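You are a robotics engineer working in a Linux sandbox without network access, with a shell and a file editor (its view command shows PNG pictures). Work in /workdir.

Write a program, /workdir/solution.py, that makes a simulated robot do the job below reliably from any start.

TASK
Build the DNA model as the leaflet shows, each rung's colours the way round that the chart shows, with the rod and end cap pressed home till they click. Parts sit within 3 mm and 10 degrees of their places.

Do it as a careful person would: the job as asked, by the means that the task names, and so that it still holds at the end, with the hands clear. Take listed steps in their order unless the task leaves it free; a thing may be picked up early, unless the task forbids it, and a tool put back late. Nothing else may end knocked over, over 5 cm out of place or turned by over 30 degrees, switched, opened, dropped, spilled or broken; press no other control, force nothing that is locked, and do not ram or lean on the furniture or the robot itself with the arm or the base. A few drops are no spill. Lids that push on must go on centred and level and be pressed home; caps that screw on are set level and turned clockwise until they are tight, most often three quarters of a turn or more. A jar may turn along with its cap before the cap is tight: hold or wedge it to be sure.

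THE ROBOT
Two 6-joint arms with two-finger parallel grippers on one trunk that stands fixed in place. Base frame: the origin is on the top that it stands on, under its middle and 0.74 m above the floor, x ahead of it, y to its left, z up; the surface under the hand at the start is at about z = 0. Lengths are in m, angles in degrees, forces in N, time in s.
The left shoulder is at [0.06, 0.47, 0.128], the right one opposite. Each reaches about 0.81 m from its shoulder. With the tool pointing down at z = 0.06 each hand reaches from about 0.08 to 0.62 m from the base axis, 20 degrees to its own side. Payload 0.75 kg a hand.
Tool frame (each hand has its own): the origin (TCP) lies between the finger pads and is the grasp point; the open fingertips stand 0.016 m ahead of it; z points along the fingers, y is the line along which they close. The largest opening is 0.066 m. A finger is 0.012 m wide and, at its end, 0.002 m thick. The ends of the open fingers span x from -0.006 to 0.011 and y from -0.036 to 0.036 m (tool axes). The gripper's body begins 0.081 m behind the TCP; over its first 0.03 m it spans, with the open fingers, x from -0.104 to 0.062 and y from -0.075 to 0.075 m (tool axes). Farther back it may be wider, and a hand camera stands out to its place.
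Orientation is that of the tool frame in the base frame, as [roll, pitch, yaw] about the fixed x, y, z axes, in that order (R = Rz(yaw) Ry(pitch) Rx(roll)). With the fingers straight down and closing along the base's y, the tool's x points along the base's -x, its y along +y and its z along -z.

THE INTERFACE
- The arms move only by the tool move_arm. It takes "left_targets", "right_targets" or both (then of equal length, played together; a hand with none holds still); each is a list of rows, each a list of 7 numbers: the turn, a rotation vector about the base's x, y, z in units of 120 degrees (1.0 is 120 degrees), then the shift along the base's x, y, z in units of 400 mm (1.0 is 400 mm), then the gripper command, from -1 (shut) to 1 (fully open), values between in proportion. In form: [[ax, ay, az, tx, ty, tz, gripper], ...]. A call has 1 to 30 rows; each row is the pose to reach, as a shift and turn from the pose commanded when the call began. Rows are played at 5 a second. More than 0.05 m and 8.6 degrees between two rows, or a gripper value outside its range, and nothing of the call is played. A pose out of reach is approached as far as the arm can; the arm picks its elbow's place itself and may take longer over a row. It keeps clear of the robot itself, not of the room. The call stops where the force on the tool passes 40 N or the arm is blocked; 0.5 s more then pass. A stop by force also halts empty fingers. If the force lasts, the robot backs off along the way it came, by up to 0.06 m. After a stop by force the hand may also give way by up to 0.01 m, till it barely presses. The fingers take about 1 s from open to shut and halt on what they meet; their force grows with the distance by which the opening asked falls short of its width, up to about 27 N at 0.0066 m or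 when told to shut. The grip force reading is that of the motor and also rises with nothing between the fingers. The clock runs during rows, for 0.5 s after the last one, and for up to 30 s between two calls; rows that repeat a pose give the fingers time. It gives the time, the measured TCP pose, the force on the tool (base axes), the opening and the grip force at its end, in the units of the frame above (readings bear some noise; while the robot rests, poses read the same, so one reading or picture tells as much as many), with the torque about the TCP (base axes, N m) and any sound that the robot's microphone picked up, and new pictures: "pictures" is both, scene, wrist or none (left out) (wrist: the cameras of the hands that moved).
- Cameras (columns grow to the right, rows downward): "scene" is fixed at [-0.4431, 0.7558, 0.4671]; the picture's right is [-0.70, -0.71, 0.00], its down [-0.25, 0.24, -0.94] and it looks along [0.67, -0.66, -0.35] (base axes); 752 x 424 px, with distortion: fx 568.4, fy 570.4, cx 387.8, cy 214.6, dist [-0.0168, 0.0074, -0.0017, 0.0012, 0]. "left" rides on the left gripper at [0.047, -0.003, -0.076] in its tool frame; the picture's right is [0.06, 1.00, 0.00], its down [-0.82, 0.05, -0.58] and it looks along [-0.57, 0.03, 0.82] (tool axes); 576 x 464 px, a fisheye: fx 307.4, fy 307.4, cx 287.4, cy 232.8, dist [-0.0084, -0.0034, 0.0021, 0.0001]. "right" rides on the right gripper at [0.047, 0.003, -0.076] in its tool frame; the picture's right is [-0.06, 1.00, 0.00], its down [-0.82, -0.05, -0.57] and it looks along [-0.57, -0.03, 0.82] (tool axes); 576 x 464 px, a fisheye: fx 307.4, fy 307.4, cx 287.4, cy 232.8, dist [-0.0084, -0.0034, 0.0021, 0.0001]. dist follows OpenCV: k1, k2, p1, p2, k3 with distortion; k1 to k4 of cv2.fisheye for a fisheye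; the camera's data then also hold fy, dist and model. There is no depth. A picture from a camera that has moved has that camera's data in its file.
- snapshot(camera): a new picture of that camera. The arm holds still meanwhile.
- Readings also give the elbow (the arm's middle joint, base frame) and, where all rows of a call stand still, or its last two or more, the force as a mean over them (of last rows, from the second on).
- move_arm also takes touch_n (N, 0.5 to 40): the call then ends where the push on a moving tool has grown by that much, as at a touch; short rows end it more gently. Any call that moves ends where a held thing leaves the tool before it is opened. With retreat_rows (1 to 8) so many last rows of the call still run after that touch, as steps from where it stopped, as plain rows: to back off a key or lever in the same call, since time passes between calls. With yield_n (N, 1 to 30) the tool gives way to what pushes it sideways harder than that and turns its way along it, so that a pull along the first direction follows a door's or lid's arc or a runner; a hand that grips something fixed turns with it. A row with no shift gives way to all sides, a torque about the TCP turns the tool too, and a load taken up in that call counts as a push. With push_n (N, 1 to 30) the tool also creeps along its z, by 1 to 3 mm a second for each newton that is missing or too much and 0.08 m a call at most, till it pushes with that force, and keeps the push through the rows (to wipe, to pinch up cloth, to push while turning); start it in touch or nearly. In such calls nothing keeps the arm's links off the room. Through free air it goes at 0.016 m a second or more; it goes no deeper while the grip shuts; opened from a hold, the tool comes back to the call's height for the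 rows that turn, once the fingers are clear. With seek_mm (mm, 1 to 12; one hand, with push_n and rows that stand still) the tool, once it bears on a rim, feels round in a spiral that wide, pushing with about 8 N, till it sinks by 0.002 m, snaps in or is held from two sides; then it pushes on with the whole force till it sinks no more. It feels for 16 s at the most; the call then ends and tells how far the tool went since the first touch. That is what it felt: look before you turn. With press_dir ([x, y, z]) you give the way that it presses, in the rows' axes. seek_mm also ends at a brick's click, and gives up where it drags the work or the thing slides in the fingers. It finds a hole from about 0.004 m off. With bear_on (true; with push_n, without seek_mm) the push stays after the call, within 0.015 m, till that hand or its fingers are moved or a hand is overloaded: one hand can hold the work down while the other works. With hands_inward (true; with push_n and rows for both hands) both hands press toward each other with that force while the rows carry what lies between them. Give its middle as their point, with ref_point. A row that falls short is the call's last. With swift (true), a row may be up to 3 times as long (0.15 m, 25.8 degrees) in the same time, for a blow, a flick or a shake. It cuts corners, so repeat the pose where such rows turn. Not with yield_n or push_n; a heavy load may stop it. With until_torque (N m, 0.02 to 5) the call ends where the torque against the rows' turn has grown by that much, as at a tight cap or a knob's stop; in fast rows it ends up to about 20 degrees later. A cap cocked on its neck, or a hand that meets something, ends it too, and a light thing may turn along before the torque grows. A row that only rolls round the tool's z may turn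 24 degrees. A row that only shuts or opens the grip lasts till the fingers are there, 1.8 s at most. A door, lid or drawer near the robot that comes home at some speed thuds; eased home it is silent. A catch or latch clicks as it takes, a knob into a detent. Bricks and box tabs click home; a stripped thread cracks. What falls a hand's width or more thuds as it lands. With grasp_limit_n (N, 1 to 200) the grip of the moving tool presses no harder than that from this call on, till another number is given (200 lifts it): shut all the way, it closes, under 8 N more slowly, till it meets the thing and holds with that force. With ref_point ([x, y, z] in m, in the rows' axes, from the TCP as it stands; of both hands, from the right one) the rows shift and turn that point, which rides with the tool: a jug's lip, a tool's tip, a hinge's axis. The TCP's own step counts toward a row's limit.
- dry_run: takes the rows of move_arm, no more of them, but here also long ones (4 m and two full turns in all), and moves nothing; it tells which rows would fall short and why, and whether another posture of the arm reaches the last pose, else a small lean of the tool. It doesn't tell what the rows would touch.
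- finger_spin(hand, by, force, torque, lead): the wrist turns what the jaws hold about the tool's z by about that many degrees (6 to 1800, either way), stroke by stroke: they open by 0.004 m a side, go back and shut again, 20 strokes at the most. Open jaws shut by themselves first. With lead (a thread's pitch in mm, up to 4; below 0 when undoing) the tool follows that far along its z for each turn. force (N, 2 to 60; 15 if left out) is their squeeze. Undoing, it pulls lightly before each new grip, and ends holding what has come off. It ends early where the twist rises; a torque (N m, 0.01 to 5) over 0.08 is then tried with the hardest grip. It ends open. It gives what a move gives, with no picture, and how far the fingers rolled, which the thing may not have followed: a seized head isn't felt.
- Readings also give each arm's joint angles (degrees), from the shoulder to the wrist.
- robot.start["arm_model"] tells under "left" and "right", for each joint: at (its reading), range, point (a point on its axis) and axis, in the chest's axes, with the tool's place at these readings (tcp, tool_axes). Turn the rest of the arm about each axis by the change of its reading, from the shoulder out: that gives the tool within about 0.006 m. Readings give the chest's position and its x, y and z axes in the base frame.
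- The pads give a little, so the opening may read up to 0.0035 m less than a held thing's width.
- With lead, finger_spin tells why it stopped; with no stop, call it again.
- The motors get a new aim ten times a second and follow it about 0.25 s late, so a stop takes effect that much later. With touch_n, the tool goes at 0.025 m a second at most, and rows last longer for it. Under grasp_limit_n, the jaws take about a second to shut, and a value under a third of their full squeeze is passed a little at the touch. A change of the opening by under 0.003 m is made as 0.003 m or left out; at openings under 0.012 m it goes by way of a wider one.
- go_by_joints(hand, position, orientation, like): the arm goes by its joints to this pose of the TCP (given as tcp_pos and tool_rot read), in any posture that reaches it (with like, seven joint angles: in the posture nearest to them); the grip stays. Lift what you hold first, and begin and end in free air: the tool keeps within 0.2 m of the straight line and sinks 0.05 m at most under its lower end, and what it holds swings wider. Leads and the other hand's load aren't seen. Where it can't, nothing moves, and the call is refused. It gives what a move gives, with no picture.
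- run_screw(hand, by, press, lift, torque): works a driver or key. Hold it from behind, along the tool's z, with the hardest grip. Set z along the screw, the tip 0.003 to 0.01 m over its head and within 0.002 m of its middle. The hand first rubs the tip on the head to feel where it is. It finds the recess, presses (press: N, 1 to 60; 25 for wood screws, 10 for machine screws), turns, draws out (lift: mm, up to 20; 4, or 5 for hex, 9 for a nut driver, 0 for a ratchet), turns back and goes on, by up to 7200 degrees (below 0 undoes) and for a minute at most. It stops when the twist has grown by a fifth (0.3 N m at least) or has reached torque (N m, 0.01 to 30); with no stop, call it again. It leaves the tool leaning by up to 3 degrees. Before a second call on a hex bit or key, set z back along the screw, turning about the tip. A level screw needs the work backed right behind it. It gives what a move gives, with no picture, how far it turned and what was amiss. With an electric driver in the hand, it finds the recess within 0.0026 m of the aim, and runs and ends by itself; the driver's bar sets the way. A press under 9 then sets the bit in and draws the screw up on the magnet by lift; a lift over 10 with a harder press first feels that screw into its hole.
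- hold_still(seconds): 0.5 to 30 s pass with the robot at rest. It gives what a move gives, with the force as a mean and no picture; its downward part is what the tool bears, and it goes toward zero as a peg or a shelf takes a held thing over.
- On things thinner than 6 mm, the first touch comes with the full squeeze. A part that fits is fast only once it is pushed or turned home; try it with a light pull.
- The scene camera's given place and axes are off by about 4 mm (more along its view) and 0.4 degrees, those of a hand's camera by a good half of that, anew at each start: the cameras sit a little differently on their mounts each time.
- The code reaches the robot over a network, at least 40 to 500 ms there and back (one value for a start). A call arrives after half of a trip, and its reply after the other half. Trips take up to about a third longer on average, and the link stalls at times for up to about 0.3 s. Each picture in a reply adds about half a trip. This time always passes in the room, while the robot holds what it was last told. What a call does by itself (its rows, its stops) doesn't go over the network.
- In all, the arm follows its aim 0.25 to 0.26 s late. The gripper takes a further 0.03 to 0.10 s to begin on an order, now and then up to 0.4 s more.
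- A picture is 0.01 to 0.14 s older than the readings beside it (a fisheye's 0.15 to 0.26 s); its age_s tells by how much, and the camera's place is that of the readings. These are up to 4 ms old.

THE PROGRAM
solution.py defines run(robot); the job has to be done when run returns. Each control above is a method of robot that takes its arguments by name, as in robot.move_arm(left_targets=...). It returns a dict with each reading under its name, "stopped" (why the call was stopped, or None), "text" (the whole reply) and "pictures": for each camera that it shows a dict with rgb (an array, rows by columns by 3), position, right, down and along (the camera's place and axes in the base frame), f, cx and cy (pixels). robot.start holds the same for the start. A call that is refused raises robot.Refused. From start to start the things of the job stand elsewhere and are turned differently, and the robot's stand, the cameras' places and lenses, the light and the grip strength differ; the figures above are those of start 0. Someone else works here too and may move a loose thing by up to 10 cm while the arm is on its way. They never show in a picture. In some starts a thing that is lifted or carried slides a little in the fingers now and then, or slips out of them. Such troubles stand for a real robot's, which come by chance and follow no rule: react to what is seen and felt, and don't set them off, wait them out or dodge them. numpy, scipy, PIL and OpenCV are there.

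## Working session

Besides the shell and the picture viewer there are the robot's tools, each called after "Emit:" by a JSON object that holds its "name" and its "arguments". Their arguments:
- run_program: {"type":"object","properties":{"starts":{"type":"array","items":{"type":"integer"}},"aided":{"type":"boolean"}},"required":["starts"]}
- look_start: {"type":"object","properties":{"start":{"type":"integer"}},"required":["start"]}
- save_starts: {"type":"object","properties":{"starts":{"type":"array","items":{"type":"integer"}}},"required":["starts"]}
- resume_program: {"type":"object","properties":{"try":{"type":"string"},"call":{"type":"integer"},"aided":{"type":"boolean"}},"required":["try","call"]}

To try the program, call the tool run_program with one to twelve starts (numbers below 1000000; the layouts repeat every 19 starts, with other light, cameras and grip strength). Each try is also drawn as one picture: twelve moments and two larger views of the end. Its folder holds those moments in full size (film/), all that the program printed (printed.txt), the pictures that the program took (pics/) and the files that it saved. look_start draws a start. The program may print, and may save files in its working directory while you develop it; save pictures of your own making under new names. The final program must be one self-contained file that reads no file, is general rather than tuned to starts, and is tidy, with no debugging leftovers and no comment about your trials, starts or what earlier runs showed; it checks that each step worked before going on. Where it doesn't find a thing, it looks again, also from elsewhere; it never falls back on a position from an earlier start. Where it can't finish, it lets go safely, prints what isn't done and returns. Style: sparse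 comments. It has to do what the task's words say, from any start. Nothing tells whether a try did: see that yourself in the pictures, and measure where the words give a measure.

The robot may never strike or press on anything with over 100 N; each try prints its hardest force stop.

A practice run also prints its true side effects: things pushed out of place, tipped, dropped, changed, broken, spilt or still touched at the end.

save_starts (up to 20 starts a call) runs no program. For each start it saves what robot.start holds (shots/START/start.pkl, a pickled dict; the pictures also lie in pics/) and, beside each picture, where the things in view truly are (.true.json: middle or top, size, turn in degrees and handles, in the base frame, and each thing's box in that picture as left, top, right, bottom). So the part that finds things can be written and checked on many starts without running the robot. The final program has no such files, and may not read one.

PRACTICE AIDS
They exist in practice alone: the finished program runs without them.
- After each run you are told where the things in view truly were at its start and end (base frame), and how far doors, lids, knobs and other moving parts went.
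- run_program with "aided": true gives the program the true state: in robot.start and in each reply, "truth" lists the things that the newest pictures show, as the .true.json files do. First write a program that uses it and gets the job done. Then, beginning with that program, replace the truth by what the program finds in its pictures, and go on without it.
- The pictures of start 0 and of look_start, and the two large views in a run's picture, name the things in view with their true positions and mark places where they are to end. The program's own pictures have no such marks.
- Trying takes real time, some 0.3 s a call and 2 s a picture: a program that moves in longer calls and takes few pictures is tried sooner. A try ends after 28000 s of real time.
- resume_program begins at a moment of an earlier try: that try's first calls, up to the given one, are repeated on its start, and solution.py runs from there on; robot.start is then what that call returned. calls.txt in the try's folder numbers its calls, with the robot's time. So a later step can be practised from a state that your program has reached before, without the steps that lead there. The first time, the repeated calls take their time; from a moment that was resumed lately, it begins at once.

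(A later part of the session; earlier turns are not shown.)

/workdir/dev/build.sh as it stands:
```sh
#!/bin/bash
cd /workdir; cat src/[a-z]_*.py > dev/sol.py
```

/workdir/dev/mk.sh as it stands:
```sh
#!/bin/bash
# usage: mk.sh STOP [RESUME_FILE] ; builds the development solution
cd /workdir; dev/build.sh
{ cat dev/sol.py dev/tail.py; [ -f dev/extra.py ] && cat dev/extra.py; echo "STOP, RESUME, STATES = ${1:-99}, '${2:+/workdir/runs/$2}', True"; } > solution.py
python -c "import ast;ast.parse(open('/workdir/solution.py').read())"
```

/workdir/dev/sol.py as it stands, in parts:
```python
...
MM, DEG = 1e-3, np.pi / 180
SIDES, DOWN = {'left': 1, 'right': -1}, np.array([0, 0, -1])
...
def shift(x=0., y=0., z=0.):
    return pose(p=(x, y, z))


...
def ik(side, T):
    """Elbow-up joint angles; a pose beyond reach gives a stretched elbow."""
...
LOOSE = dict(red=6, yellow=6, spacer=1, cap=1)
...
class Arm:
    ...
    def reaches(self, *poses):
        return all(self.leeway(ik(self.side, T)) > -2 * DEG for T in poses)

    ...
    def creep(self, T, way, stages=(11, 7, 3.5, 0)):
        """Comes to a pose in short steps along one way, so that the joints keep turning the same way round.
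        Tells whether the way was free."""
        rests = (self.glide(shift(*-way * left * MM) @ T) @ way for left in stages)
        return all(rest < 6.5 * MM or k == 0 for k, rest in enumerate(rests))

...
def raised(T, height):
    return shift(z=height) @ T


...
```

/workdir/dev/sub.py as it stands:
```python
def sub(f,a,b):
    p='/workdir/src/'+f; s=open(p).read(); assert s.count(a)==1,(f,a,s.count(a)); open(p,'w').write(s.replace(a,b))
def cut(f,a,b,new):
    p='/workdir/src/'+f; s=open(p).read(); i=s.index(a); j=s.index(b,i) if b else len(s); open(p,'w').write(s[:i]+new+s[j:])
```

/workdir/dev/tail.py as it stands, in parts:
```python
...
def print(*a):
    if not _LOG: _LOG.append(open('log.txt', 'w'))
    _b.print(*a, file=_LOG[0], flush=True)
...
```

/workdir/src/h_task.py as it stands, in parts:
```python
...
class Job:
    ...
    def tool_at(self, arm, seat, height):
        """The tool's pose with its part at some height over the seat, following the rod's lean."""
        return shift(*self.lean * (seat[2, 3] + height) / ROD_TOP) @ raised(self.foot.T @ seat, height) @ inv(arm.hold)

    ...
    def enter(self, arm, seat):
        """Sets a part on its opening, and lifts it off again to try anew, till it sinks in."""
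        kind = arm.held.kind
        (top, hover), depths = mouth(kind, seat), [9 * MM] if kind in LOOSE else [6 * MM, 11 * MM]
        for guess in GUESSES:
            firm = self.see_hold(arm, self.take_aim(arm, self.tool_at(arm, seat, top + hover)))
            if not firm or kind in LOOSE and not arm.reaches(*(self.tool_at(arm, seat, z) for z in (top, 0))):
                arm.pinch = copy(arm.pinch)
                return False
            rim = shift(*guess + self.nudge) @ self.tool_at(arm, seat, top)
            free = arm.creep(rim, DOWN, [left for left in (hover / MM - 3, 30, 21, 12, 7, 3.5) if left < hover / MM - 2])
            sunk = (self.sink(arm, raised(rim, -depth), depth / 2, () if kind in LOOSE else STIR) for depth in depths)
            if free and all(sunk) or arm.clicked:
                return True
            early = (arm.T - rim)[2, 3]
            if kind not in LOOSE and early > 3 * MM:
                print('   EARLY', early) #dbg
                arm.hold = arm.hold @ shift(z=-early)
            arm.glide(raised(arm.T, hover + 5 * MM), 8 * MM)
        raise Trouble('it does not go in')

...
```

```bash
cd /workdir; rm -rf bak/src_053; cp -r src bak/src_053; cd dev; python3 - <<'E'
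from sub import *
sub('h_task.py',"""            if not firm or kind in LOOSE and not arm.reaches(*(self.tool_at(arm, seat, z) for z in (top, 0))):
                arm.pinch = copy(arm.pinch)
                return False
            rim = shift(*guess + self.nudge) @ self.tool_at(arm, seat, top)
            free = arm.creep(rim, DOWN, [left for left in (hover / MM - 3, 30, 21, 12, 7, 3.5) if left < hover / MM - 2])
""","""            rim = shift(*guess + self.nudge) @ self.tool_at(arm, seat, top)
            reached = kind not in LOOSE or arm.reaches(raised(rim, 12 * MM), self.tool_at(arm, seat, 0))
            if not reached:
                print('   BEYOND REACH') #dbg
                arm.shunned.append(ik(arm.side, self.aim[1]))
            if not (firm and reached):
                arm.pinch = copy(arm.pinch)
                return False
            stages = [z for z in (hover / MM - 3, 30, 21) if z < hover / MM - 2 and arm.reaches(raised(rim, z * MM))]
            free = arm.creep(rim, DOWN, stages + [12, 7, 3.5])
""")
E
cd ..; ls runs/053_start220/*.pkl; cat dev/tail.py; grep -n "^STEP" runs/053_start220/log.txt
```

```text
runs/053_start220/ck00.pkl
runs/053_start220/ck01.pkl
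runs/053_start220/ck02.pkl
runs/053_start220/ck03.pkl
runs/053_start220/ck04.pkl
runs/053_start220/ck05.pkl
runs/053_start220/ck06.pkl
runs/053_start220/ck07.pkl
runs/053_start220/ck08.pkl
runs/053_start220/ck09.pkl
runs/053_start220/ck10.pkl
runs/053_start220/ck11.pkl
runs/053_start220/ck12.pkl
runs/053_start220/ck13.pkl
runs/053_start220/ck14.pkl
runs/053_start220/ck15.pkl
runs/053_start220/ck16.pkl
runs/053_start220/rec.pkl
runs/053_start220/st052_v.pkl
runs/053_start220/st061_v.pkl
runs/053_start220/st074_v.pkl
runs/053_start220/st076_v.pkl
runs/053_start220/st084_v.pkl
runs/053_start220/st102_v.pkl
runs/053_start220/st105_v.pkl
runs/053_start220/st107_v.pkl
runs/053_start220/st125_v.pkl
runs/053_start220/st133_v.pkl
runs/053_start220/st142_v.pkl
runs/053_start220/st151_v.pkl
runs/053_start220/st160_v.pkl
runs/053_start220/st169_v.pkl
runs/053_start220/st178_v.pkl
runs/053_start220/st193_v.pkl
runs/053_start220/st198_v.pkl
runs/053_start220/st215_v.pkl
runs/053_start220/st223_v.pkl
runs/053_start220/st237_v.pkl
runs/053_start220/st240_v.pkl
runs/053_start220/st257_v.pkl
runs/053_start220/st266_v.pkl
runs/053_start220/st280_v.pkl
runs/053_start220/st284_v.pkl
runs/053_start220/st292_v.pkl
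runs/053_start220/st306_v.pkl
runs/053_start220/st309_v.pkl
runs/053_start220/st325_v.pkl
runs/053_start220/st333_v.pkl
runs/053_start220/st347_v.pkl
runs/053_start220/st351_v.pkl
runs/053_start220/st369_v.pkl
runs/053_start220/st378_v.pkl
runs/053_start220/st391_v.pkl
runs/053_start220/st395_v.pkl
runs/053_start220/st404_v.pkl
runs/053_start220/st417_v.pkl
runs/053_start220/st421_v.pkl
runs/053_start220/st438_v.pkl
runs/053_start220/st447_v.pkl
runs/053_start220/st455_v.pkl
runs/053_start220/st462_v.pkl
runs/053_start220/st469_v.pkl
runs/053_start220/st475_v.pkl
runs/053_start220/st481_v.pkl
runs/053_start220/st511_v.pkl
runs/053_start220/st513_v.pkl
runs/053_start220/st515_v.pkl
runs/053_start220/st517_v.pkl
runs/053_start220/st521_v.pkl
runs/053_start220/st536_v.pkl
runs/053_start220/st554_v.pkl
runs/053_start220/st563_v.pkl
runs/053_start220/st569_v.pkl
runs/053_start220/st582_v.pkl
runs/053_start220/st585_v.pkl
runs/053_start220/st602_v.pkl
runs/053_start220/st611_v.pkl
runs/053_start220/st624_v.pkl
runs/053_start220/st628_v.pkl
runs/053_start220/st646_v.pkl
runs/053_start220/st655_v.pkl
runs/053_start220/st668_v.pkl
runs/053_start220/st671_v.pkl
runs/053_start220/st686_v.pkl
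runs/053_start220/st694_v.pkl
runs/053_start220/st706_v.pkl
runs/053_start220/st710_v.pkl
runs/053_start220/st720_v.pkl
runs/053_start220/st732_v.pkl
runs/053_start220/st736_v.pkl
runs/053_start220/st752_v.pkl
runs/053_start220/st761_v.pkl
runs/053_start220/st773_v.pkl
runs/053_start220/st778_v.pkl
runs/053_start220/st797_v.pkl
runs/053_start220/st807_v.pkl
runs/053_start220/st816_v.pkl
runs/053_start220/st825_v.pkl
runs/053_start220/st839_v.pkl


import pickle as _pk, io as _io, traceback as _tb
np.set_printoptions(suppress=True, linewidth=200)
import builtins as _b
_LOG = []
def print(*a):
    if not _LOG: _LOG.append(open('log.txt', 'w'))
    _b.print(*a, file=_LOG[0], flush=True)
class _Rec:
    def __init__(s, robot):
        s._r, s.start, s.Refused, s.n, s.last = robot, robot.start, robot.Refused, 0, robot.start
        s.truth = robot.start.get('truth', []); s._f = open('rec.pkl', 'wb'); _pk.dump(('start', {}, robot.start), s._f)
    def __getattr__(s, name):
        def call(**kw):
            r = getattr(s._r, name)(**kw); s.n += 1
            if 'time' in r: s.last = r
            if 'truth' in r and r.get('pictures'): s.truth = r['truth']
            _pk.dump((name, kw, r), s._f); s._f.flush()
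            extra = [k for k in r if k not in _KNOWN and not k.startswith(('left', 'right'))]
            if extra: print('   REPLY', s.n, {k: r[k] for k in extra})
            return r
        return call
_KNOWN = ('head pan, tilt', 'hardest press of base, trunk or arm so far', 'stops so far', 'stopped', 'text', 'time', 'chest position', 'chest axes', 'truth', 'pictures', 'taken')
_J = {}
class _Un(_pk.Unpickler):
    def find_class(s, m, n): return globals()[n] if n in ('Job', 'Arm', 'Room', 'Thing', 'Geometry', 'Grip') else super().find_class(m, n)
def _plain(o, seen):
    if type(o).__name__ in ('Job', 'Arm', 'Room', 'Thing', 'Geometry', 'Grip'):
        if id(o) not in seen:
            seen[id(o)] = d = {'__c': type(o).__name__}
            d.update({k: _plain(v, seen) for k, v in o.__dict__.items() if k not in ('robot', 'shape')})
        return seen[id(o)]
    if isinstance(o, (list, tuple)): return type(o)(_plain(v, seen) for v in o)
    return o
def _live(o, seen, robot=None):
    if isinstance(o, dict) and '__c' in o:
        if id(o) not in seen:
            seen[id(o)] = x = object.__new__(globals()[o['__c']])
            x.__dict__.update({k: _live(v, seen, robot) for k, v in o.items() if k != '__c'})
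            if o['__c'] == 'Thing': x.shape = SHAPES[x.kind]
            if o['__c'] in ('Arm', 'Job'): x.robot = robot
            for k, v in dict(Thing=dict(fallen=False, laid=np.zeros(3)), Arm=dict(shunned=[], wall=-.65), Job=dict(searches=0, aim=None, placed=None, seat=None, unpressed=False)).get(o['__c'], {}).items(): x.__dict__.setdefault(k, v)
        return seen[id(o)]
    if isinstance(o, (list, tuple)): return type(o)(_live(v, seen, robot) for v in o)
    return o
class _Stop(BaseException): pass
def _tower():
    tr = getattr(_J['robot'], 'truth', [])
    f = [t for t in tr if 'foot' in t['name']]
    if not f: return ''
    f = f[0]; c = np.array(f['centre'])
    on = sorted([t for t in tr if t is not f and norm(np.array(t['centre'][:2]) - c[:2]) < .05 and t['centre'][2] > .02], key=lambda t: t['centre'][2])
    return 'foot %s %d | ' % (f['centre'][:2], f['yaw']) + ' '.join('%s:z%d,a%d,t%d,d%d' % (t['name'][:3], t['foot_top_z'][0] * 1000 + .5, (t['yaw'] - f['yaw']) % 360, t['tilt'], norm(np.array(t['centre'][:2]) - c[:2]) * 1000 + .5) for t in on)
def checkpoint(job):
    robot, k = _J['robot'], len(job.room.model) - 1
    _pk.dump((_plain(job, {}), k, robot.n), open('ck%02d.pkl' % k, 'wb'))
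    print('TRUE', _tower())
    print('STEP', k, (STEPS + [('done',)])[k][0], 'after call', robot.n, 't %.0f' % robot.last['time'])
    if k >= STOP: raise _Stop()
def note_trouble(kind, error):
    _J.setdefault('troubles', []).append('%d:%s:%s' % (_J['robot'].n, kind, str(error)[:70]))
    print('TRUE', _tower())
    if len(_J['troubles']) > 7: raise _Stop()
def show(v, thing, share, count, before, S=2):
    job, n = _J['job'], _J['robot'].n
    d = untwist(inv(before) @ thing.T) / np.r_[[MM] * 3, [DEG] * 3]
    print('  ', n, 'fit', thing.kind, 'share %.2f' % share, count, d.round(1))
    things, tag = job.room.things, 'v'
    _pk.dump((_plain(job, {}), before, [a.geometry for a in job.arms].index(v.geometry), v.opening), open('st%03d_%s.pkl' % (n, tag), 'wb')) if STATES else 0
    im = cv2.resize(np.ascontiguousarray(v.rgb[:, :, ::-1]).astype(np.uint8), None, fx=S, fy=S, interpolation=cv2.INTER_CUBIC)
    for t in things:
        if norm(t.p - v.eye) > .42: continue
        W = move(t.T, outline(t.shape, move(inv(t.T), v.eye))[0])
        ok = cast(things, v.eye, unit(W - v.eye))[0] > norm(W - v.eye) - .0012
        for u in np.clip(v.project(W[ok]), -9, 999): cv2.circle(im, tuple(np.round((u + .5) * S - .5).astype(int).tolist()), 1, (255, 0, 255), -1)
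    cv2.imwrite('ov%03d_%s.jpg' % (n, tag), im)
def run(robot):
    robot = _Rec(robot)
    try:
        if RESUME:
            d, _, robot.n = _pk.load(open(RESUME, 'rb'))
            job = _live(d, {}, robot)
        else: job = Job(robot)
        _J['job'], _J['robot'] = job, robot
        job.build()
    except _Stop: pass
    except Exception as e:
        print(_tb.format_exc()); _b.print('FAILED', repr(e), [f.name for f in _tb.extract_tb(e.__traceback__)][1:])
    _b.print(len(job.room.model) - 1, 'steps;', _J.get('troubles', ''))
    print('END', _tower())
10:STEP 0 plate after call 50 t 92
47:STEP 1 rod after call 74 t 136
83:STEP 2 spacer after call 102 t 176
194:STEP 3 red after call 193 t 311
242:STEP 4 red after call 237 t 386
290:STEP 5 yellow after call 280 t 470
322:STEP 6 yellow after call 306 t 516
369:STEP 7 yellow after call 347 t 575
416:STEP 8 red after call 391 t 650
448:STEP 9 yellow after call 417 t 697
633:STEP 10 red after call 582 t 991
679:STEP 11 red after call 624 t 1058
727:STEP 12 yellow after call 668 t 1134
772:STEP 13 yellow after call 706 t 1194
807:STEP 14 red after call 732 t 1236
853:STEP 15 cap after call 773 t 1306
926:STEP 16 done after call 840 t 1418
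```

```bash
cd /workdir; dev/mk.sh 10 053_start220/ck09.pkl
```

```text
(no output)
```

Emit:
{"name": "resume_program", "arguments": {"try": "runs/053_start220", "call": 417, "aided": true}}

```text
start 220: the program ran to its end; ended at 897 s after 104 calls; force stops 0; side effects: none; picture: runs/054_start220/film.png
truly, at the start (base frame, m): model foot middle [0.44, -0.051, 0.017], turned -84.0 degrees; black spacer middle [0.255, 0.352, 0.01], turned -116.0 degrees; red and green rung middle [0.244, -0.268, 0.012], turned -163.0 degrees; red and green rung middle [0.143, 0.295, 0.012], turned 118.0 degrees; yellow and blue rung middle [0.222, -0.04, 0.012], turned 27.0 degrees; yellow and blue rung middle [0.448, 0.11, 0.012], turned -8.0 degrees; yellow and blue rung middle [0.431, -0.32, 0.012], turned 4.0 degrees; red and green rung middle [0.227, 0.086, 0.012], turned -105.0 degrees; yellow and blue rung middle [0.416, -0.182, 0.012], turned 179.0 degrees; red and green rung middle [0.434, 0.432, 0.012], turned -65.0 degrees; red and green rung middle [0.302, 0.237, 0.012], turned -22.0 degrees; yellow and blue rung middle [0.278, -0.174, 0.012], turned 13.0 degrees; yellow and blue rung middle [0.429, -0.247, 0.012], turned -1.0 degrees; red and green rung middle [0.274, -0.422, 0.012], turned -77.0 degrees; name plate middle [0.386, -0.43, 0.043], turned 15.0 degrees; centre rod middle [0.456, -0.411, 0.13], turned -75.0 degrees
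truly, at the end (base frame, m): model foot middle [0.44, -0.051, 0.017], turned -84.0 degrees; black spacer middle [0.44, -0.051, 0.04], turned -120.0 degrees; red and green rung middle [0.44, -0.051, 0.073], turned 132.0 degrees; red and green rung middle [0.143, 0.295, 0.012], turned 118.0 degrees; yellow and blue rung middle [0.44, -0.051, 0.089], turned -12.0 degrees; yellow and blue rung middle [0.44, -0.051, 0.121], turned -120.0 degrees; yellow and blue rung middle [0.431, -0.32, 0.012], turned 4.0 degrees; red and green rung middle [0.44, -0.051, 0.057], turned -84.0 degrees; yellow and blue rung middle [0.44, -0.051, 0.105], turned -156.0 degrees; red and green rung middle [0.434, 0.432, 0.012], turned -65.0 degrees; red and green rung middle [0.302, 0.237, 0.012], turned -22.0 degrees; yellow and blue rung middle [0.226, -0.226, 0.012], turned 29.0 degrees; yellow and blue rung middle [0.44, -0.051, 0.153], turned 131.0 degrees; red and green rung middle [0.44, -0.051, 0.137], turned 96.0 degrees; name plate middle [0.395, -0.055, 0.028], turned 96.0 degrees; centre rod middle [0.44, -0.051, 0.134], turned -10.0 degrees
10 steps; ['438:yellow:it is not where it was']
```

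```bash
cd /workdir; cut -c1-180 runs/054_start220/log.txt | sed -n 1,140p
```

```text
TRUE foot [0.44, -0.051] -84 | nam:z11,a180,t0,d45 bla:z30,a324,t0,d0 red:z46,a0,t0,d0 red:z62,a216,t0,d0 yel:z78,a72,t0,d0 yel:z94,a288,t0,d0 yel:z110,a324,t0,d0 cen:z12,a74,t0,d0
STEP 9 yellow after call 417 t 697
  plan yellow ends 8 merit -3
  move yellow right (184, 75, (0, 0, 12.5)) [ 0.43  -0.253  0.   ] [ 0.212 -0.192  0.   ] False
   glide right 40 [ 1.2 -0.4  0.8] 0.34 [-1.1  0.1 -3.3] [-0.18 -0.76 -0.33 -0.13  0.1   0.2 ]
   glide right 41 [-0.3  0.8  0.3] 0.26 [0.8 0.7 2.1] [-0.19  0.73  0.33  0.02 -0.1  -0.18]
   421 fit yellow share 0.68 108 [ 0.4  0.7 -0.2  0.   0.  -0. ]
   MARKS yellow [np.float64(1.0), np.float64(0.9375)]
   glide right 44 [1.6 0.  1.2] 0.2 [1.7 0.  1.7] [ 0.27  0.8   0.09  0.05  0.09 -0.15]
   glide right 6 [-0.6  0.1  0. ] 0.16 [1.2 0.2 2.1] [ 0.27  0.75  0.33 -0.13 -0.1  -0.04]
   glide right 5 [-0.2 -0.4  0.6] 0.41 [0.6 0.3 2.1] [ 0.2   0.61  0.33 -0.01 -0.1  -0.02]
   glide right 3 [ 0.7 -0.2  0.5] 0.18 [1.5 0.9 1.1] [-0.27  0.61  0.28  0.07 -0.07 -0.08]
   opening 0.027 [ 0.5  0.   0.8 -0.1  0.1  0.1]
   glide right 120 [ 0.7  1.6 -0.2] 0.51 [-0.7 -0.9 -3. ] [-0.22 -0.75 -0.33 -0.03 -0.01  0.09]
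   glide right 20 [-0.5 -0.5  0.2] 0.33 [0.8 1.  2.1] [ 0.24  0.57  0.33 -0.08 -0.1   0.2 ]
   glide right 16 [ 0.2 -0.4 -4.1] 0.46 [-0.3  0.7 14.5] [ 0.12  0.63  0.33  0.06 -0.1   0.04]
   glide right 12 [-0.2 -2.  -1.3] 0.45 [-0.5  1.3 19.1] [-0.27  0.63  0.33  0.11 -0.07 -0.2 ]
   glide right 8 [-0.1 -2.1 -3.6] 0.66 [-3.5 -0.1 22.1] [-0.27  0.64  0.33 -0.13 -0.1  -0.19]
   glide right 60 [1.3 5.9 9.8] 1.4 [ 0.3 -1.2 -2.6] [ 0.27 -0.64 -0.33  0.13  0.1  -0.2 ]
  plan yellow ends 8 merit 2
  move yellow left (169, 48, (0, 0, 12.5)) [ 0.212 -0.19   0.   ] [ 0.443 -0.057  0.142] True
   new yellow [ 0.226 -0.223  0.   ] True
   438 fit yellow share 0.12 19 [ 1.2  1.3 -0.1 -0.   0.  -0.6]
   MARKS yellow [np.float64(1.0), np.float64(0.5625)]
  TROUBLE yellow it is not where it was
TRUE foot [0.44, -0.051] -84 | nam:z11,a180,t0,d45 bla:z30,a324,t0,d0 red:z46,a0,t0,d0 red:z62,a216,t0,d0 yel:z78,a72,t0,d0 yel:z94,a288,t0,d0 yel:z110,a324,t0,d0 cen:z12,a74,t0,d0
   glide left 20 [ 0.2 -0.7 -1.4] 0.13 [ 1.1  0.3 -3.2] [-0.24 -0.78 -0.33  0.1   0.08 -0.2 ]
locate foot 0.55
  ways [[3.55, 0.51], [5.35, 0.74]]
   moved yellow [ 0.228 -0.219  0.   ] True
   moved yellow [ 0.228 -0.214  0.   ] True
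   moved yellow [ 0.228 -0.231  0.   ] True
   new yellow [ 0.206 -0.185  0.   ] True
  SEARCH [('cap', 0.41, 0.2), ('red', 0.15, 0.29), ('red', 0.31, 0.23), ('red', 0.44, 0.43), ('yellow', 0.21, -0.18), ('yellow', 0.23, -0.23), ('yellow', 0.43, -0.33)]
   467 fit yellow share 0.00 0 [0. 0. 0. 0. 0. 0.]
   moved yellow [ 0.434 -0.327 -0.   ] False
   469 fit yellow share 0.00 0 [0. 0. 0. 0. 0. 0.]
   moved yellow [ 0.227 -0.224  0.   ] True
   471 fit yellow share 0.00 0 [0. 0. 0. 0. 0. 0.]
   moved yellow [ 0.205 -0.177  0.   ] True
   moved yellow [ 0.228 -0.23   0.   ] True
   473 fit yellow share 0.00 0 [0. 0. 0. 0. 0. 0.]
   settle yellow 0 2 [ 0.2272 -0.2295  0.0095] 0.57 0 [  0  66 129 100]
      joint [ 0.2276 -0.2298  0.0097] 0
   475 fit yellow share 0.00 0 [0. 0. 0. 0. 0. 0.]
   477 fit yellow share 0.00 0 [0. 0. 0. 0. 0. 0.]
   479 fit yellow share 0.00 0 [0. 0. 0. 0. 0. 0.]
   moved yellow [ 0.205 -0.183  0.   ] True
   481 fit yellow share 0.00 0 [0. 0. 0. 0. 0. 0.]
   settle yellow 0 18 [ 0.2054 -0.1889  0.0142] 0.52 0 [  0  48  93 102]
      joint [ 0.206  -0.1901  0.016 ] 18
  plan yellow ends 7 merit -3
  move yellow right (184, 60, (0, 0, 12.5)) [ 0.208 -0.192  0.007] [ 0.084 -0.192  0.   ] False
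   483 fit yellow share 0.58 95 [ 0.3  0.5 -0.4  0.  -0.   0.1]
   MARKS yellow [np.float64(1.0), np.float64(0.75)]
   glide right 42 [-0.6 -1.7 -1.7] 0.25 [ 1.4  6.3 -0.7] [-0.23 -0.73  0.33 -0.13 -0.1   0.2 ]
   glide right 9 [-1.1  0.5  0.2] 0.45 [ 0.8  5.8 -2.4] [-0.25 -0.66  0.22 -0.03  0.03  0.07]
   glide right 4 [ 0.3 -0.1  1.8] 0.17 [-0.6 -0.3  1.1] [-0.27  0.61  0.33  0.13 -0.04 -0.2 ]
   glide right 3 [-0.2 -0.1 -0.7] 0.39 [ 0.6  4.9 -1.9] [-0.27 -0.6   0.25 -0.07  0.02  0.2 ]
   opening 0.027 [ 0.8 -1.  -0.5  0.  -0.3  0. ]
   glide right 40 [0.5 1.3 0.5] 0.38 [-0.3 -0.9 -3.7] [-0.15 -0.71 -0.33 -0.13  0.04 -0.2 ]
   glide right 16 [0.6 0.2 0.4] 0.11 [1.  0.6 1.1] [ 0.19  0.62  0.32  0.07 -0.1   0.2 ]
   glide right 8 [ 0.1 -0.7 -0.4] 0.19 [0.7 0.4 1.2] [ 0.15  0.58  0.33  0.09 -0.1   0.18]
   glide right 6 [0.4 0.7 0.5] 0.26 [1.4 1.4 3.8] [0.1  0.65 0.19 0.04 0.06 0.02]
   glide right 60 [0.5 1.6 0.9] 0.22 [ 0.1 -0.8 -2.3] [-0.27 -0.65 -0.33 -0.13  0.1   0.11]
  plan yellow ends 7 merit 2
  move yellow left (169, 48, (0, 0, 12.5)) [ 0.084 -0.193  0.   ] [ 0.444 -0.057  0.142] True
   499 fit yellow share 0.67 132 [-1.1  0.5 -0.   0.   0.  -0. ]
   MARKS yellow [np.float64(1.0), np.float64(0.8125)]
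   glide left 45 [-2.2  1.2 -0.1] 0.43 [-0.9  7.4  0.2] [-0.27  0.84 -0.19 -0.04 -0.06  0.03]
   glide left 7 [ 0.4  0.7 -0.8] 0.33 [-0.7  6.6  1.2] [-0.21  0.91 -0.31 -0.13  0.1   0.2 ]
   glide left 5 [0.4 0.6 0.4] 0.36 [-2.7  6.8  1.8] [-0.24  0.85 -0.26  0.04  0.05  0.16]
   glide left 3 [-1.5  0.1 -0.8] 0.46 [0.2 4.3 1.4] [-0.27  0.92 -0.33  0.13  0.1  -0.2 ]
   opening 0.0262 [ 0.4 -1.1 -0.7  0.3  0.2  0.2]
   glide left 60 [ 0.7  0.4 -0.3] 0.15 [-0.2 -0.8 -2.9] [-0.19 -0.91 -0.23  0.13  0.02 -0.2 ]
   glide left 23 [ 1.3  1.5 -0.3] 0.25 [ 5.8 -6.7  3.4] [-0.19 -0.81  0.33 -0.13 -0.1   0.2 ]
   top [-1.5  0.5] 0.52 0.48 47
   508 fit foot share 0.96 45 [-0.3 -0.8 -0.3 -0.  -0.   0.2]
   508 fit yellow share 0.80 118 [ 0.7 -0.4  1.  -1.3 -1.5  0.3]
   HOLD yellow True [ 0.1  0.   0.3 -0.9  2.  -0.4]
   glide left 48 [0.1 0.4 2.5] 0.55 [-5.1  7.5 -4.1] [-0.26  0.75 -0.25  0.12 -0.02 -0.2 ]
   glide left 1 [-0.4 -0.  -1.2] 0.26 [ 6.9 -9.5  3.2] [-0.21 -0.87  0.33 -0.13 -0.1  -0.09]
   glide left 10 [ 0.7 -0.1 -0.4] 0.21 [ 5.8 -8.2  3.1] [-0.2  -0.82  0.29 -0.08 -0.1   0.2 ]
   glide left 5 [ 0.5  0.4 -1.9] 0.11 [ 6.1 -7.6  4.2] [-0.12 -0.86  0.33 -0.13 -0.1   0.2 ]
   glide left 5 [-0.6 -0.6  1.2] 0.35 [ 6.  -7.6  3.1] [ 0.15 -0.72 -0.06 -0.04  0.1  -0.01]
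   glide left 11 [-0.4 -1.5 -3.6] 0.29 [ 5.4 -6.   3.1] [-0.35 -0.55  0.4  -0.18 -0.23  0.05]
   SINK yellow [0.4 1.5 3.6]
   glide left 50 [ 0.3  0.  -1.6] 0.25 [ 5.4 -4.9  2.2] [-0.25 -0.86  0.33 -0.13 -0.1   0.2 ]
   glide left 51 [-0.1 -0.2  2.6] 0.26 [-1.4  2.4  3.6] [-0.18  0.82  0.2  -0.13  0.05  0.2 ]
   glide left 7 [-0.1  0.1 -3.1] 0.19 [-3.5  6.   9.5] [-0.2   0.97  0.69 -0.12 -0.48  0.08]
   SINK yellow [ 0.1 -0.1  3.1]
   glide left 60 [ 0.7  0.9 -0. ] 0.53 [ 4.1 -5.9  0.4] [ 0.27 -0.73  0.15  0.09  0.1   0.  ]
   521 fit foot share 0.81 246 [-0.1  0.1 -0.5  0.1 -0.   0.1]
   521 fit yellow share 0.74 0 [ 0.2  0.2  0.2 -0.7 -0.2 -0.6]
   THERE yellow 0.226 0.257
   CHECK yellow [ 0.2  0.2  0.2 -0.7 -0.2 -0.6] False
TRUE foot [0.44, -0.051] -84 | nam:z11,a180,t0,d45 bla:z30,a324,t0,d0 red:z46,a0,t0,d0 red:z62,a216,t0,d0 yel:z78,a72,t0,d0 yel:z94,a288,t0,d0 yel:z110,a324,t0,d0 cen:z12,a74,t0,d0
STEP 10 red after call 521 t 897
END foot [0.44, -0.051] -84 | nam:z11,a180,t0,d45 bla:z30,a324,t0,d0 red:z46,a0,t0,d0 red:z62,a216,t0,d0 yel:z78,a72,t0,d0 yel:z94,a288,t0,d0 yel:z110,a324,t0,d0 cen:z12,a74,t0,d0 
```

```bash
cd /workdir; grep -nE "moved|new |^STEP|  move " runs/053_start220/log.txt | sed -n 1,50p | cut -c1-150; cat src/c_vision.py
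```

```text
10:STEP 0 plate after call 50 t 92
12:  move plate right (0, 112, (22, 0, 24)) [ 0.385 -0.435  0.026] [ 0.398 -0.061  0.011] True
47:STEP 1 rod after call 74 t 136
49:  move rod right (0, 44, (0, 0, 42)) [ 0.457 -0.417  0.008] [ 0.446 -0.057  0.013] True
83:STEP 2 spacer after call 102 t 176
85:  move spacer left (120, 70, (0, 0, 12.5)) [0.26  0.347 0.   ] [0.244 0.192 0.   ] False
90:  move spacer left (120, 70, (0, 0, 12.5)) [0.261 0.348 0.   ] [0.244 0.192 0.   ] False
106:  move spacer right (120, 48, (0, 0, 12.5)) [0.244 0.192 0.   ] [ 0.443 -0.057  0.03 ] True
194:STEP 3 red after call 193 t 311
196:  move red left (184, 75, (0, 0, 12.5)) [0.23  0.082 0.   ] [0.244 0.064 0.   ] False
211:  move red right (184, 48, (0, 0, 12.5)) [0.244 0.064 0.   ] [ 0.443 -0.058  0.046] True
242:STEP 4 red after call 237 t 386
244:  move red right (184, 75, (0, 0, 12.5)) [ 0.245 -0.272  0.   ] [ 0.052 -0.192  0.   ] False
259:  move red left (169, 48, (0, 0, 12.5)) [ 0.052 -0.192  0.   ] [ 0.443 -0.057  0.063] True
290:STEP 5 yellow after call 280 t 470
292:  move yellow right (4, 48, (0, 0, 12.5)) [ 0.225 -0.044  0.   ] [ 0.443 -0.056  0.078] True
322:STEP 6 yellow after call 306 t 516
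324:  move yellow right (184, 90, (0, 0, 12.5)) [ 0.417 -0.188  0.   ] [ 0.308 -0.096  0.   ] False
339:  move yellow right (184, 48, (0, 0, 12.5)) [ 0.307 -0.096  0.   ] [ 0.443 -0.057  0.093] True
369:STEP 7 yellow after call 347 t 575
371:  move yellow left (184, 90, (0, 0, 12.5)) [0.452 0.104 0.   ] [0.34  0.128 0.   ] False
385:  move yellow right (184, 48, (0, 0, 12.5)) [0.339 0.128 0.   ] [ 0.443 -0.057  0.11 ] True
387:   moved yellow [ 0.348  0.128 -0.   ] False
416:STEP 8 red after call 391 t 650
418:  move red right (4, 48, (0, 0, 12.5)) [ 0.274 -0.427  0.   ] [ 0.443 -0.057  0.126] True
448:STEP 9 yellow after call 417 t 697
450:  move yellow right (184, 75, (0, 0, 12.5)) [ 0.43  -0.253  0.   ] [ 0.212 -0.192  0.   ] False
467:  move yellow left (169, 48, (0, 0, 12.5)) [ 0.212 -0.191  0.   ] [ 0.443 -0.057  0.142] True
468:   new yellow [ 0.229 -0.251  0.   ] True
549:   moved yellow [ 0.235 -0.25   0.   ] True
552:  move yellow left (169, 48, (0, 0, 12.5)) [0.302 0.43  0.309] [0.244 0.096 0.   ] False
558:   moved yellow [ 0.434 -0.327 -0.   ] False
561:   moved yellow [ 0.246  0.088 -0.   ] False
566:  move yellow left (184, 60, (0, 0, 12.5)) [ 0.246  0.088 -0.   ] [0.244 0.096 0.   ] False
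567:   moved yellow [ 0.244  0.097 -0.   ] False
581:  move yellow left (184, 48, (0, 0, 12.5)) [0.244 0.097 0.   ] [0.244 0.096 0.   ] False
595:  move yellow right (-24, 48, (0, 0, 12.5)) [0.245 0.096 0.   ] [ 0.444 -0.057  0.142] True
633:STEP 10 red after call 582 t 991
635:  move red left (184, 60, (0, 0, 12.5)) [0.307 0.232 0.   ] [0.276 0.192 0.   ] False
649:  move red right (11, 48, (0, 0, 12.5)) [0.276 0.191 0.   ] [ 0.443 -0.057  0.158] True
679:STEP 11 red after call 624 t 1058
681:  move red left (4, 60, (0, 0, 12.5)) [0.148 0.292 0.   ] [0.148 0.224 0.   ] False
696:  move red right (4, 48, (0, 0, 12.5)) [0.148 0.224 0.   ] [ 0.443 -0.057  0.173] True
727:STEP 12 yellow after call 668 t 1134
729:  move yellow right (176, 90, (0, 0, 12.5)) [ 0.434 -0.327 -0.   ] [ 0.436 -0.224  0.   ] False
744:  move yellow right (11, 48, (0, 0, 12.5)) [ 0.437 -0.223  0.   ] [ 0.443 -0.057  0.189] True
772:STEP 13 yellow after call 706 t 1194
774:  move yellow right (176, 48, (0, 0, 12.5)) [ 0.235 -0.251  0.   ] [ 0.442 -0.058  0.205] True
807:STEP 14 red after call 732 t 1236
809:  move red left (4, 75, (0, 0, 12.5)) [0.441 0.427 0.   ] [ 0.18 -0.16  0.  ] False


# ---------------------------------------------------------------- pictures

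# Corners of one finger's hull, y from its inner face.
FINGER = np.array([(s * x, y, z) for s in (1, -1) for x, y, z in (
    (5.3, 0, 16), (5.3, 2, 16), (23, 20, -34), (29, 1, -52), (31, 20, -56), (24, 2, -90), (24, 20, -90))]) * MM
FINGER[:, 0] += 2.6 * MM

# How far a fit may shift and turn a thing from where it is expected, in its own axes.
UNSURE = np.r_[10 * MM, 10 * MM, .3 * MM, .1 * DEG, .1 * DEG, 10 * DEG]
STANDING = np.r_[10 * MM, 10 * MM, 1 * MM, .1 * DEG, .1 * DEG, 10 * DEG]
ANY_WAY = np.r_[4 * MM, 4 * MM, 2 * MM, 8 * DEG, 8 * DEG, 10 * DEG]
HALF_TURN = np.arange(-90, 90, 2) * DEG


def picture_pose(picture):
    u, _, v = np.linalg.svd(np.array([picture['right'], picture['down'], picture['along']]).T)
    return pose(u @ v, picture['position'])


class View:
    """A hand camera's picture with its place."""

    def __init__(self, picture, geometry, opening):
        self.geometry, self.opening = geometry, opening
        self.q = ik(geometry.side, picture_pose(picture) @ inv(geometry.nominal))
        self.play = np.zeros(6)
        self.focal = np.array([picture['f'], picture['fy']])
        self.centre, self.lens = np.array([picture['cx'], picture['cy']]), np.array(picture['dist'])
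        self.rgb = picture['rgb'].astype(np.float32)
        self.linear = (self.rgb / 255) ** 2.2
        self.prepare()

    def prepare(self):
        self.T = self.geometry.camera(self.q) @ twist(self.play)
        self.free = self.open_area()
        self.table = self.table_colour()
        self.masks = self.colour_masks()

    @property
    def eye(self):
        return self.T[:3, 3]

    def stretch(self, t):
        return np.polyval(np.r_[self.lens[3::-1], 1], t * t)

    def pixel(self, Q):
        r = np.maximum(norm(Q[..., :2]), 1e-12)
        t = np.arctan2(r, Q[..., 2])
        return self.centre + self.focal * Q[..., :2] * (t * self.stretch(t) / r)[..., None]

    def project(self, P):
        return self.pixel(move(inv(self.T), P))

    def ray(self, uv):
        x = (np.asarray(uv, float) - self.centre) / self.focal
        t = r = np.maximum(norm(x), 1e-9)
        for _ in range(3):
            t = r / self.stretch(t)
        return np.concatenate([x * (np.sin(t) / r)[..., None], np.cos(t)[..., None]], -1) @ self.T[:3, :3].T

    def on_level(self, uv, z):
        d = self.ray(uv)
        return self.eye + d * ((z - self.eye[2]) / np.minimum(d[..., 2], -1e-3))[..., None]

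    @staticmethod
    def sample(image, uv):
        grid = np.asarray(uv, np.float32).reshape(-1, uv.shape[-2], 2)
        return cv2.remap(image, grid, None, cv2.INTER_LINEAR).reshape(uv.shape[:-1] + image.shape[2:])

    def shows(self, P):
        return self.sample(self.free, self.project(P)) > .99

    def hides(self, things, P):
        return (cast(things, self.eye, unit(P - self.eye))[0] < norm(P - self.eye)).any()

    def open_area(self):
        """The part of the picture that the fingers leave free."""
        rows, cols = np.indices(self.rgb.shape[:2])
        fingers = np.zeros(rows.shape, np.uint8)
        f = np.linspace(0, 1, 12)[:, None, None, None]
        for s in (1, -1):
            Q = move(inv(self.geometry.mount()), (FINGER + (0, self.opening / 2, 0)) * (1, s, 1))
            uv = self.pixel(Q[:, None] * f + Q * (1 - f)).reshape(-1, 2)
            cv2.fillConvexPoly(fingers, cv2.convexHull(np.round(uv).astype(np.int32)), 1)
        free = (fingers == 0) & (np.hypot(cols - self.centre[0], rows - self.centre[1]) < 328) & (rows < 440)
        return cv2.erode(free.astype(np.float32), np.ones((7, 7)), borderValue=0)

    def table_colour(self):
        uv = np.mgrid[4:self.rgb.shape[1]:8, 4:self.rgb.shape[0]:8].reshape(2, -1).T
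        uv = uv[self.free[uv[:, 1], uv[:, 0]] > 0]
        P, colours = self.on_level(uv, 0), self.rgb[uv[:, 1], uv[:, 0]]
        inside = (np.abs(P[:, 0] - .24) < .19) & (np.abs(P[:, 1]) < .55)
        colours = colours[inside] if inside.sum() > 60 else colours
        return np.median(colours[colours[:, 1] >= np.percentile(colours[:, 1], 40)], 0)

    def colour_masks(self):
        soft = cv2.GaussianBlur(self.rgb, (0, 0), .8) / (self.table * np.float32([.97, 1, 1.12]))
        h, s, v = cv2.split(cv2.cvtColor(soft, cv2.COLOR_RGB2HSV))
        found = dict(red=(s > .28) & ((h < 12) | (h > 340)), green=(s > .2) & (h > 105) & (h < 160),
                     blue=(s > .28) & (h > 213) & (h < 245), yellow=(s > .42) & (h > 39) & (h < 60),
                     foot=(s > .14) & (h > 185) & (h < 213) & (v < .85), dark=(v < .58) & (s < .22),
                     orange=(s > .36) & (h > 13) & (h < 28), wood=(s > .3) & (h > 26) & (h < 38),
                     bare=(s > .08) & (s < .26) & (h > 36) & (h < 62) & (v > .55))
        return {name: mask.astype(np.uint8) * (self.free > 0) for name, mask in found.items()}

    def share(self, colour, P):
        """How many of the points in sight have a colour; None where most are out of sight."""
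        seen = self.shows(P)
        return self.sample(self.masks[colour], self.project(P))[seen].mean() if seen.mean() > .6 else None

    def blobs(self, colour, z, least, most):
        """Whole patches of a colour within a range of areas (square mm): outline at height z and middle pixel."""
        inner = cv2.erode(self.free, np.ones((3, 3)))
        for contour in cv2.findContours(self.masks[colour], cv2.RETR_EXTERNAL, cv2.CHAIN_APPROX_NONE)[0]:
            uv, moments = contour[:, 0], cv2.moments(cv2.convexHull(contour))
            if moments['m00'] > 25 and inner[uv[:, 1], uv[:, 0]].mean() > .9:
                rim = self.on_level(uv, z)[:, :2].astype(np.float32)
                if least < cv2.contourArea(cv2.convexHull(rim)) / MM ** 2 < most:
                    yield rim, np.array([moments['m10'], moments['m01']]) / moments['m00']

    def spot(self, missing=()):
        """Loose parts on the table, roughly placed, each with points of it and their pixels."""
        found = []
        for kind, other in PAIRS.items():
            ends = [[uv for _, uv in self.blobs(c, 9 * MM, 230, 1300)] for c in (kind, other)]
            for pair in (np.array([u, v]) for u in ends[0] for v in ends[1]):
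                A, B = self.on_level(pair, 9 * MM)
                T = pose(rz(np.arctan2(*(A - B)[1::-1])), (A + B) / 2 * (1, 1, 0))
                if 46 * MM < norm(A - B) < 66 * MM and (kind in missing or self.has_beads(T, norm(A - B) / (56 * MM))):
                    found.append((Thing(kind, T), np.array([(28, 0, 9), (-28, 0, 9)]) * MM, pair))
        for kind, colour, z, least, most in (('spacer', 'dark', 8, 500, 1250), ('cap', 'orange', 11, 330, 1150)):
            strict, grounds = (.75, ('bare', 'foot')) if kind in missing else (1, ('bare',))
            for rim, uv in self.blobs(colour, z * MM, least * strict, most):
                p, (width, length) = self.on_level(uv, z * MM), np.sort(cv2.minAreaRect(rim)[1])
                solid = cv2.contourArea(rim) > .85 * cv2.contourArea(cv2.convexHull(rim))
                alone = sum(self.share(ground, p + CIRCLE * (length / 2 + 6 * MM)) or 0 for ground in grounds) > .5
                if solid and alone and width > strict * max(20 * MM, length / 1.8):
                    found.append((Thing(kind, shift(*p[:2])), np.array([(0, 0, z * MM)]), uv[None]))
        return [f for f in found if -.1 < f[0].p[0] < .62 and abs(f[0].p[1]) < .65]

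    def has_beads(self, T, scale):
        """Tells a real rung from a printed one or a chance pair by its hole and dark beads."""
        beads = (move(T, np.array([s * 47.5 * scale, s * 15.5 * scale, 16]) * MM + 3 * MM * CIRCLE) for s in (1, -1))
        shares = [share for share in (self.share('dark', bead) for bead in beads) if share is not None]
        return min(shares, default=0) > .25 and (self.share('dark', move(T, (0, 0, .014) + .004 * CIRCLE)) or 0) > .1

    def lacks(self, thing):
        """Whether a loose part's place is in plain sight and the part is not there."""
        return any((self.share('bare', P) or 0) > .6 for _, P in thing.marks())

    def bears_out(self, thing):
        """Whether a loose part's colours show where they should."""
        shares = [self.share(tint, P) for tint, P in thing.marks()]
        return min((share for share in shares if share is not None), default=0) > .3

    def mismatch(self, scene, centre, radius):
        """How unlike the picture a scene looks round a point."""
        across = np.mgrid[-1:1:60j, -1:1:60j, :1].reshape(3, -1).T
        P = centre + radius * across[norm(across) < 1] @ self.T[:3, :3].T
        P = P[self.shows(P)]
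        if not len(P):
            return 1
        seen = self.sample(self.rgb, self.project(P)) / self.table
        d = np.log((seen + .1) / (cast(scene, self.eye, unit(P - self.eye))[1] + .1))
        light = d.mean(1)
        return np.minimum(norm(d - light[:, None]) + .5 * np.abs(light), .5).mean()

    def edges(self, thing, scene, reach):
        """Matches a thing's outline: its points, their normals and pixels in the picture, weights, number sought."""
        P, ways = outline(thing.shape, move(inv(thing.T), self.eye))
        W = move(thing.T, P)
        uv = self.project(W)
        t = unit(self.project(move(thing.T, P + 1e-4 * ways)) - uv)
        n = t[:, ::-1] * (1, -1)
        rays = self.ray(uv + np.array([0, 1.2, -1.2, 2.8, -2.8])[:, None, None] * n).reshape(-1, 3)
        depth, colour = cast(scene, self.eye, rays)
        colour = colour.reshape(5, -1, 3)
        step = (colour[1] - colour[2]) * self.table
        size = norm(step)
        good = (depth[:len(P)] > norm(W - self.eye) - 1.2 * MM) & (size > .07 * norm(self.table)) & self.shows(W)
        good &= norm(colour[1] - colour[3]) + norm(colour[2] - colour[4]) < .05
        P, uv, t, n, step, size = (a[good] for a in (P, uv, t, n, step, size))
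        if not len(P):
            return P, n, uv, size, 0

        def profile(image, s):
            across = uv[:, None] + n[:, None] * s[..., None]
            return sum(self.sample(image, across + k * t[:, None]) for k in (-1, 0, 1)) / 3

        s = np.arange(-reach - 1.5, reach + 1.6, .5)
        values = profile(self.rgb, s)
        slope, s = values[:, 4:] - values[:, :-4], s[2:-2]
        g = np.einsum('nsc,nc->ns', slope, unit(step))
        g *= np.clip(g / (norm(slope) + 1e-6), 0, 1) ** 2
        peaks = (g[:, 1:-1] >= g[:, :-2]) & (g[:, 1:-1] >= g[:, 2:])
        score = np.minimum(g[:, 1:-1], .6 * size[:, None]) * (1 - .5 * (s[1:-1] / reach) ** 2) * peaks
        best = score.argmax(1) + 1
        a, b, c = (g[np.arange(len(P)), best + k] for k in (-1, 0, 1))
        offset = s[best] + np.clip(.25 * (a - c) / np.minimum(a - 2 * b + c, -1e-6), -.5, .5)
        # Blur acts on light, not on pixel values: the edge lies where the light is halfway.
        light = profile(self.linear, offset[:, None] + np.linspace(-2.5, 2.5, 11))
        light -= light[:, :2].mean(1, keepdims=True)
        span = light[:, -2:].mean(1)
        risen = np.einsum('nsc,nc->n', light[:, 1:-1], span) / 9 / (norm(span) ** 2 + 1e-9)
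        offset += np.clip((.5 - risen) * 4.5, -1, 1)
        found = uv + n * offset[:, None]
        good = (score.max(1) > 0) & (b > np.maximum(.15 * size, 3)) & (self.sample(self.free, found) > .5)
        return P[good], n[good], found[good], np.clip(b / 25, .3, 1)[good], len(P)

    def misfit(self, T, P, n, found):
        """Pixel errors of points on a thing at T, and their slopes for a small motion in the camera's frame."""
        Q = move(inv(self.T) @ T, P)
        uv = self.pixel(Q)
        g = ((self.pixel(Q + 1e-6 * np.eye(3)[:, None]) - uv) * n).sum(-1).T / 1e-6
        return ((uv - found) * n).sum(1), np.c_[g, np.cross(Q, g)]


def carry_over(T):
    """Turns a small motion in a thing's frame into one in the frame that T is given in."""
    R = T[:3, :3]
    return np.block([[R, np.cross(T[:3, 3], R.T).T], [np.zeros((3, 3)), R]])


def put(group, T):
    """Moves things as one body so that the first comes to T."""
    motion = T @ np.linalg.inv(group[0].T)
    for thing in group:
        thing.T = motion @ thing.T


def fit(views, group, scene, spread, reaches=(10, 7, 4, 2.5, 2), frame=None):
    """Moves things as one body onto their outlines. Gives the share of edges that match, and their number."""
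    lead, scene = group[0], [t for t in scene if t not in group] + group
    start = frame = lead.T if frame is None else frame
    within = inv(frame) @ lead.T
    prior = np.diag((spread * np.r_[[1] * 5, .001 if lead.kind in ROUND else 1]) ** -2)
    for reach in reaches:
        links = [(v, t, *v.edges(t, scene, reach)) for v in views for t in group if t is lead or t.kind not in SWAYING]
        for _ in range(4):
            H, b, matched = prior.copy(), prior @ untwist(inv(start) @ frame), 0
            for view, thing, P, n, found, weight, _ in links:
                r, J = view.misfit(thing.T, P, n, found)
                J = J @ carry_over(inv(view.T) @ frame)
                weight = weight / (1 + (r / (.2 * reach + .3)) ** 2)
                H, b = H + J.T @ (J * weight[:, None]), b + J.T @ (weight * r)
                matched += int((np.abs(r) < 1.2).sum())
            frame = frame @ twist(-np.linalg.solve(H, b))
            put(group, frame @ within)
    return matched / max(sum(link[-1] for link in links), 1), matched


def match_face(view, T, scene, marks):
    """How well marks on the upper face of a spacer at T match the picture, for each of the turns in HALF_TURN."""
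    P = np.dstack([*np.mgrid[-13:13.1:.4, -13:13.1:.4], np.full((66, 66), 16)]) * MM
    ring, P = np.abs(norm(P[..., :2]) - 9.7 * MM) < 3.1 * MM, move(T, P)
    rays = unit(P - view.eye).reshape(-1, 3)
    ring &= cast(scene, view.eye, rays)[0].reshape(ring.shape) > norm(P - view.eye)

    def detail(image):
        soft = [cv2.GaussianBlur(image * ring, (0, 0), s) / (cv2.GaussianBlur(ring * 1., (0, 0), s) + 1e-9) for s in (1, 6)]
        return unit((soft[0] - soft[1])[ring])

    seen = detail(np.log(view.sample(view.rgb, view.project(P)).mean(2) + 5.))
    model, scores = Thing('spacer', T), []
    model.shape = model.shape[1:] + marks
    for a in HALF_TURN:
        model.T = T @ turn(a + TEETH_TURN)
        scores.append(seen @ detail(cast([model], view.eye, rays)[1][:, 1].reshape(ring.shape)))
    return np.array(scores)


def find_teeth(view, spacer, scene):
    """Turns the spacer to where its two teeth show. Tells whether they show clearly."""
    scores = match_face(view, spacer.T, [t for t in scene if t is not spacer], TEETH)
    k = scores.argmax()
    clear = scores[k] > np.roll(scores, -k)[12:-11].max() + .12
    print('   teeth', round(HALF_TURN[k] / DEG), round(scores[k], 2), round(np.roll(scores, -k)[12:-11].max(), 2)) #dbg
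    if clear:
        spacer.T = spacer.T @ turn(HALF_TURN[k])
    return clear


def settle(views, part, scene):
    """Finds how a fallen part rests, by comparing each way with the pictures. Tells whether it was seen."""
    others, rung = [t for t in scene if t is not part], part.kind in PAIRS
    rests = [UPRIGHT, OVERTURNED] + (ON_EDGE if rung else [turn(a * DEG) @ LYING for a in range(0, 360, 15)])
    trials = [Thing(part.kind, on_table(part.T @ shift(*MIDDLE)) @ rest) for rest in rests]
    costs, shares, grooved = np.array([-.004 * trial.T[:3, 2] @ part.laid for trial in trials]), np.zeros(len(rests)), 0
    spread, reaches = ANY_WAY if rung else UNSURE, (14, 9, 5, 3, 2)
    for view in views:
        for k, trial in enumerate(trials):
            shares[k] += fit([view], [trial], others, spread, reaches, shift(*trial.middle))[0]
            costs[k] += view.mismatch(others + [trial], part.middle, .06 if rung else .025)
        if part.kind == 'spacer':
            groove, teeth = (match_face(view, trials[0].T, others, marks).max() for marks in (GROOVE, TEETH))
            grooved += groove - teeth
    k = int(grooved > 0) if grooved and costs.argmin() < 2 else costs.argmin()
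    best = trials[k]
    print('   settle', part.kind, k, round(tilt(best.T) / DEG), best.middle.round(4), round(shares[k] / max(len(views), 1), 2), round(grooved, 2), ((costs - costs.min()) * 1000).round().astype(int)) #dbg
    fit(views, [best], others, spread, reaches, shift(*best.middle))
    flat = pose(rz(yaw(best.T) if rung else yaw(part.T)), best.middle * (1, 1, 0)) @ rests[k]
    print('      joint', best.middle.round(4), round(tilt(best.T) / DEG)) #dbg
    part.T = best.T if k == 0 and (tilt(best.T) > 5 * DEG or best.p[2] > 5 * MM) else flat
    return shares[k] > .35 * len(views)


def find_top(view, top, scene):
    """How far the rod's upper end is from a point, by contrast of any kind along its outline; None if unseen."""
    Z, a = np.array([0, 0, 1]), np.arctan2(*(view.eye - top)[1::-1])
    ring, drop = CIRCLE @ rz(a).T, np.linspace(4, 44, 12)[:, None] * MM * Z
    flanks = [rz(a + s * np.arccos(5 * MM / norm((view.eye - top)[:2])))[:, 0] * 5 * MM - drop for s in (1, -1)]
    P = top + np.vstack([2.95 * MM * ring, 5 * MM * ring[4:13] - 2.2 * MM * Z, *flanks])
    ways = np.vstack([np.cross(ring, Z), np.cross(ring[4:13], Z), [Z] * 24])
    weight = view.shows(P) * (cast(scene, view.eye, unit(P - view.eye))[0] > norm(P - view.eye))
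    weight = weight * np.repeat((1, 1.5, .7), (16, 9, 24))
    t = unit(view.project(P + 1e-4 * ways) - view.project(P))
    offsets = np.mgrid[-7:7.1:.25, -7:7.1:.25, :1].reshape(3, -1).T * MM
    uv, soft = view.project(P + offsets[:, None]), cv2.GaussianBlur(view.rgb, (0, 0), .6)
    across, along = (norm(view.sample(soft, uv + d) - view.sample(soft, uv - d)) for d in (t[:, ::-1] * (1, -1), t))
    edge = np.maximum(across - along, 0)
    score = edge / (edge + .07 * norm(view.table)) @ weight / max(weight.sum(), 25)
    score = cv2.GaussianBlur(score.reshape(57, 57), (0, 0), 1).ravel()
    best = offsets[score.argmax()]
    rival = score[norm(offsets - best) > 2 * MM].max()
    print('   top', (best / MM)[:2], round(score.max(), 2), round(rival, 2), (weight > 0).sum()) #dbg
    return best if score.max() > max(.25, 1.25 * rival) else None
```

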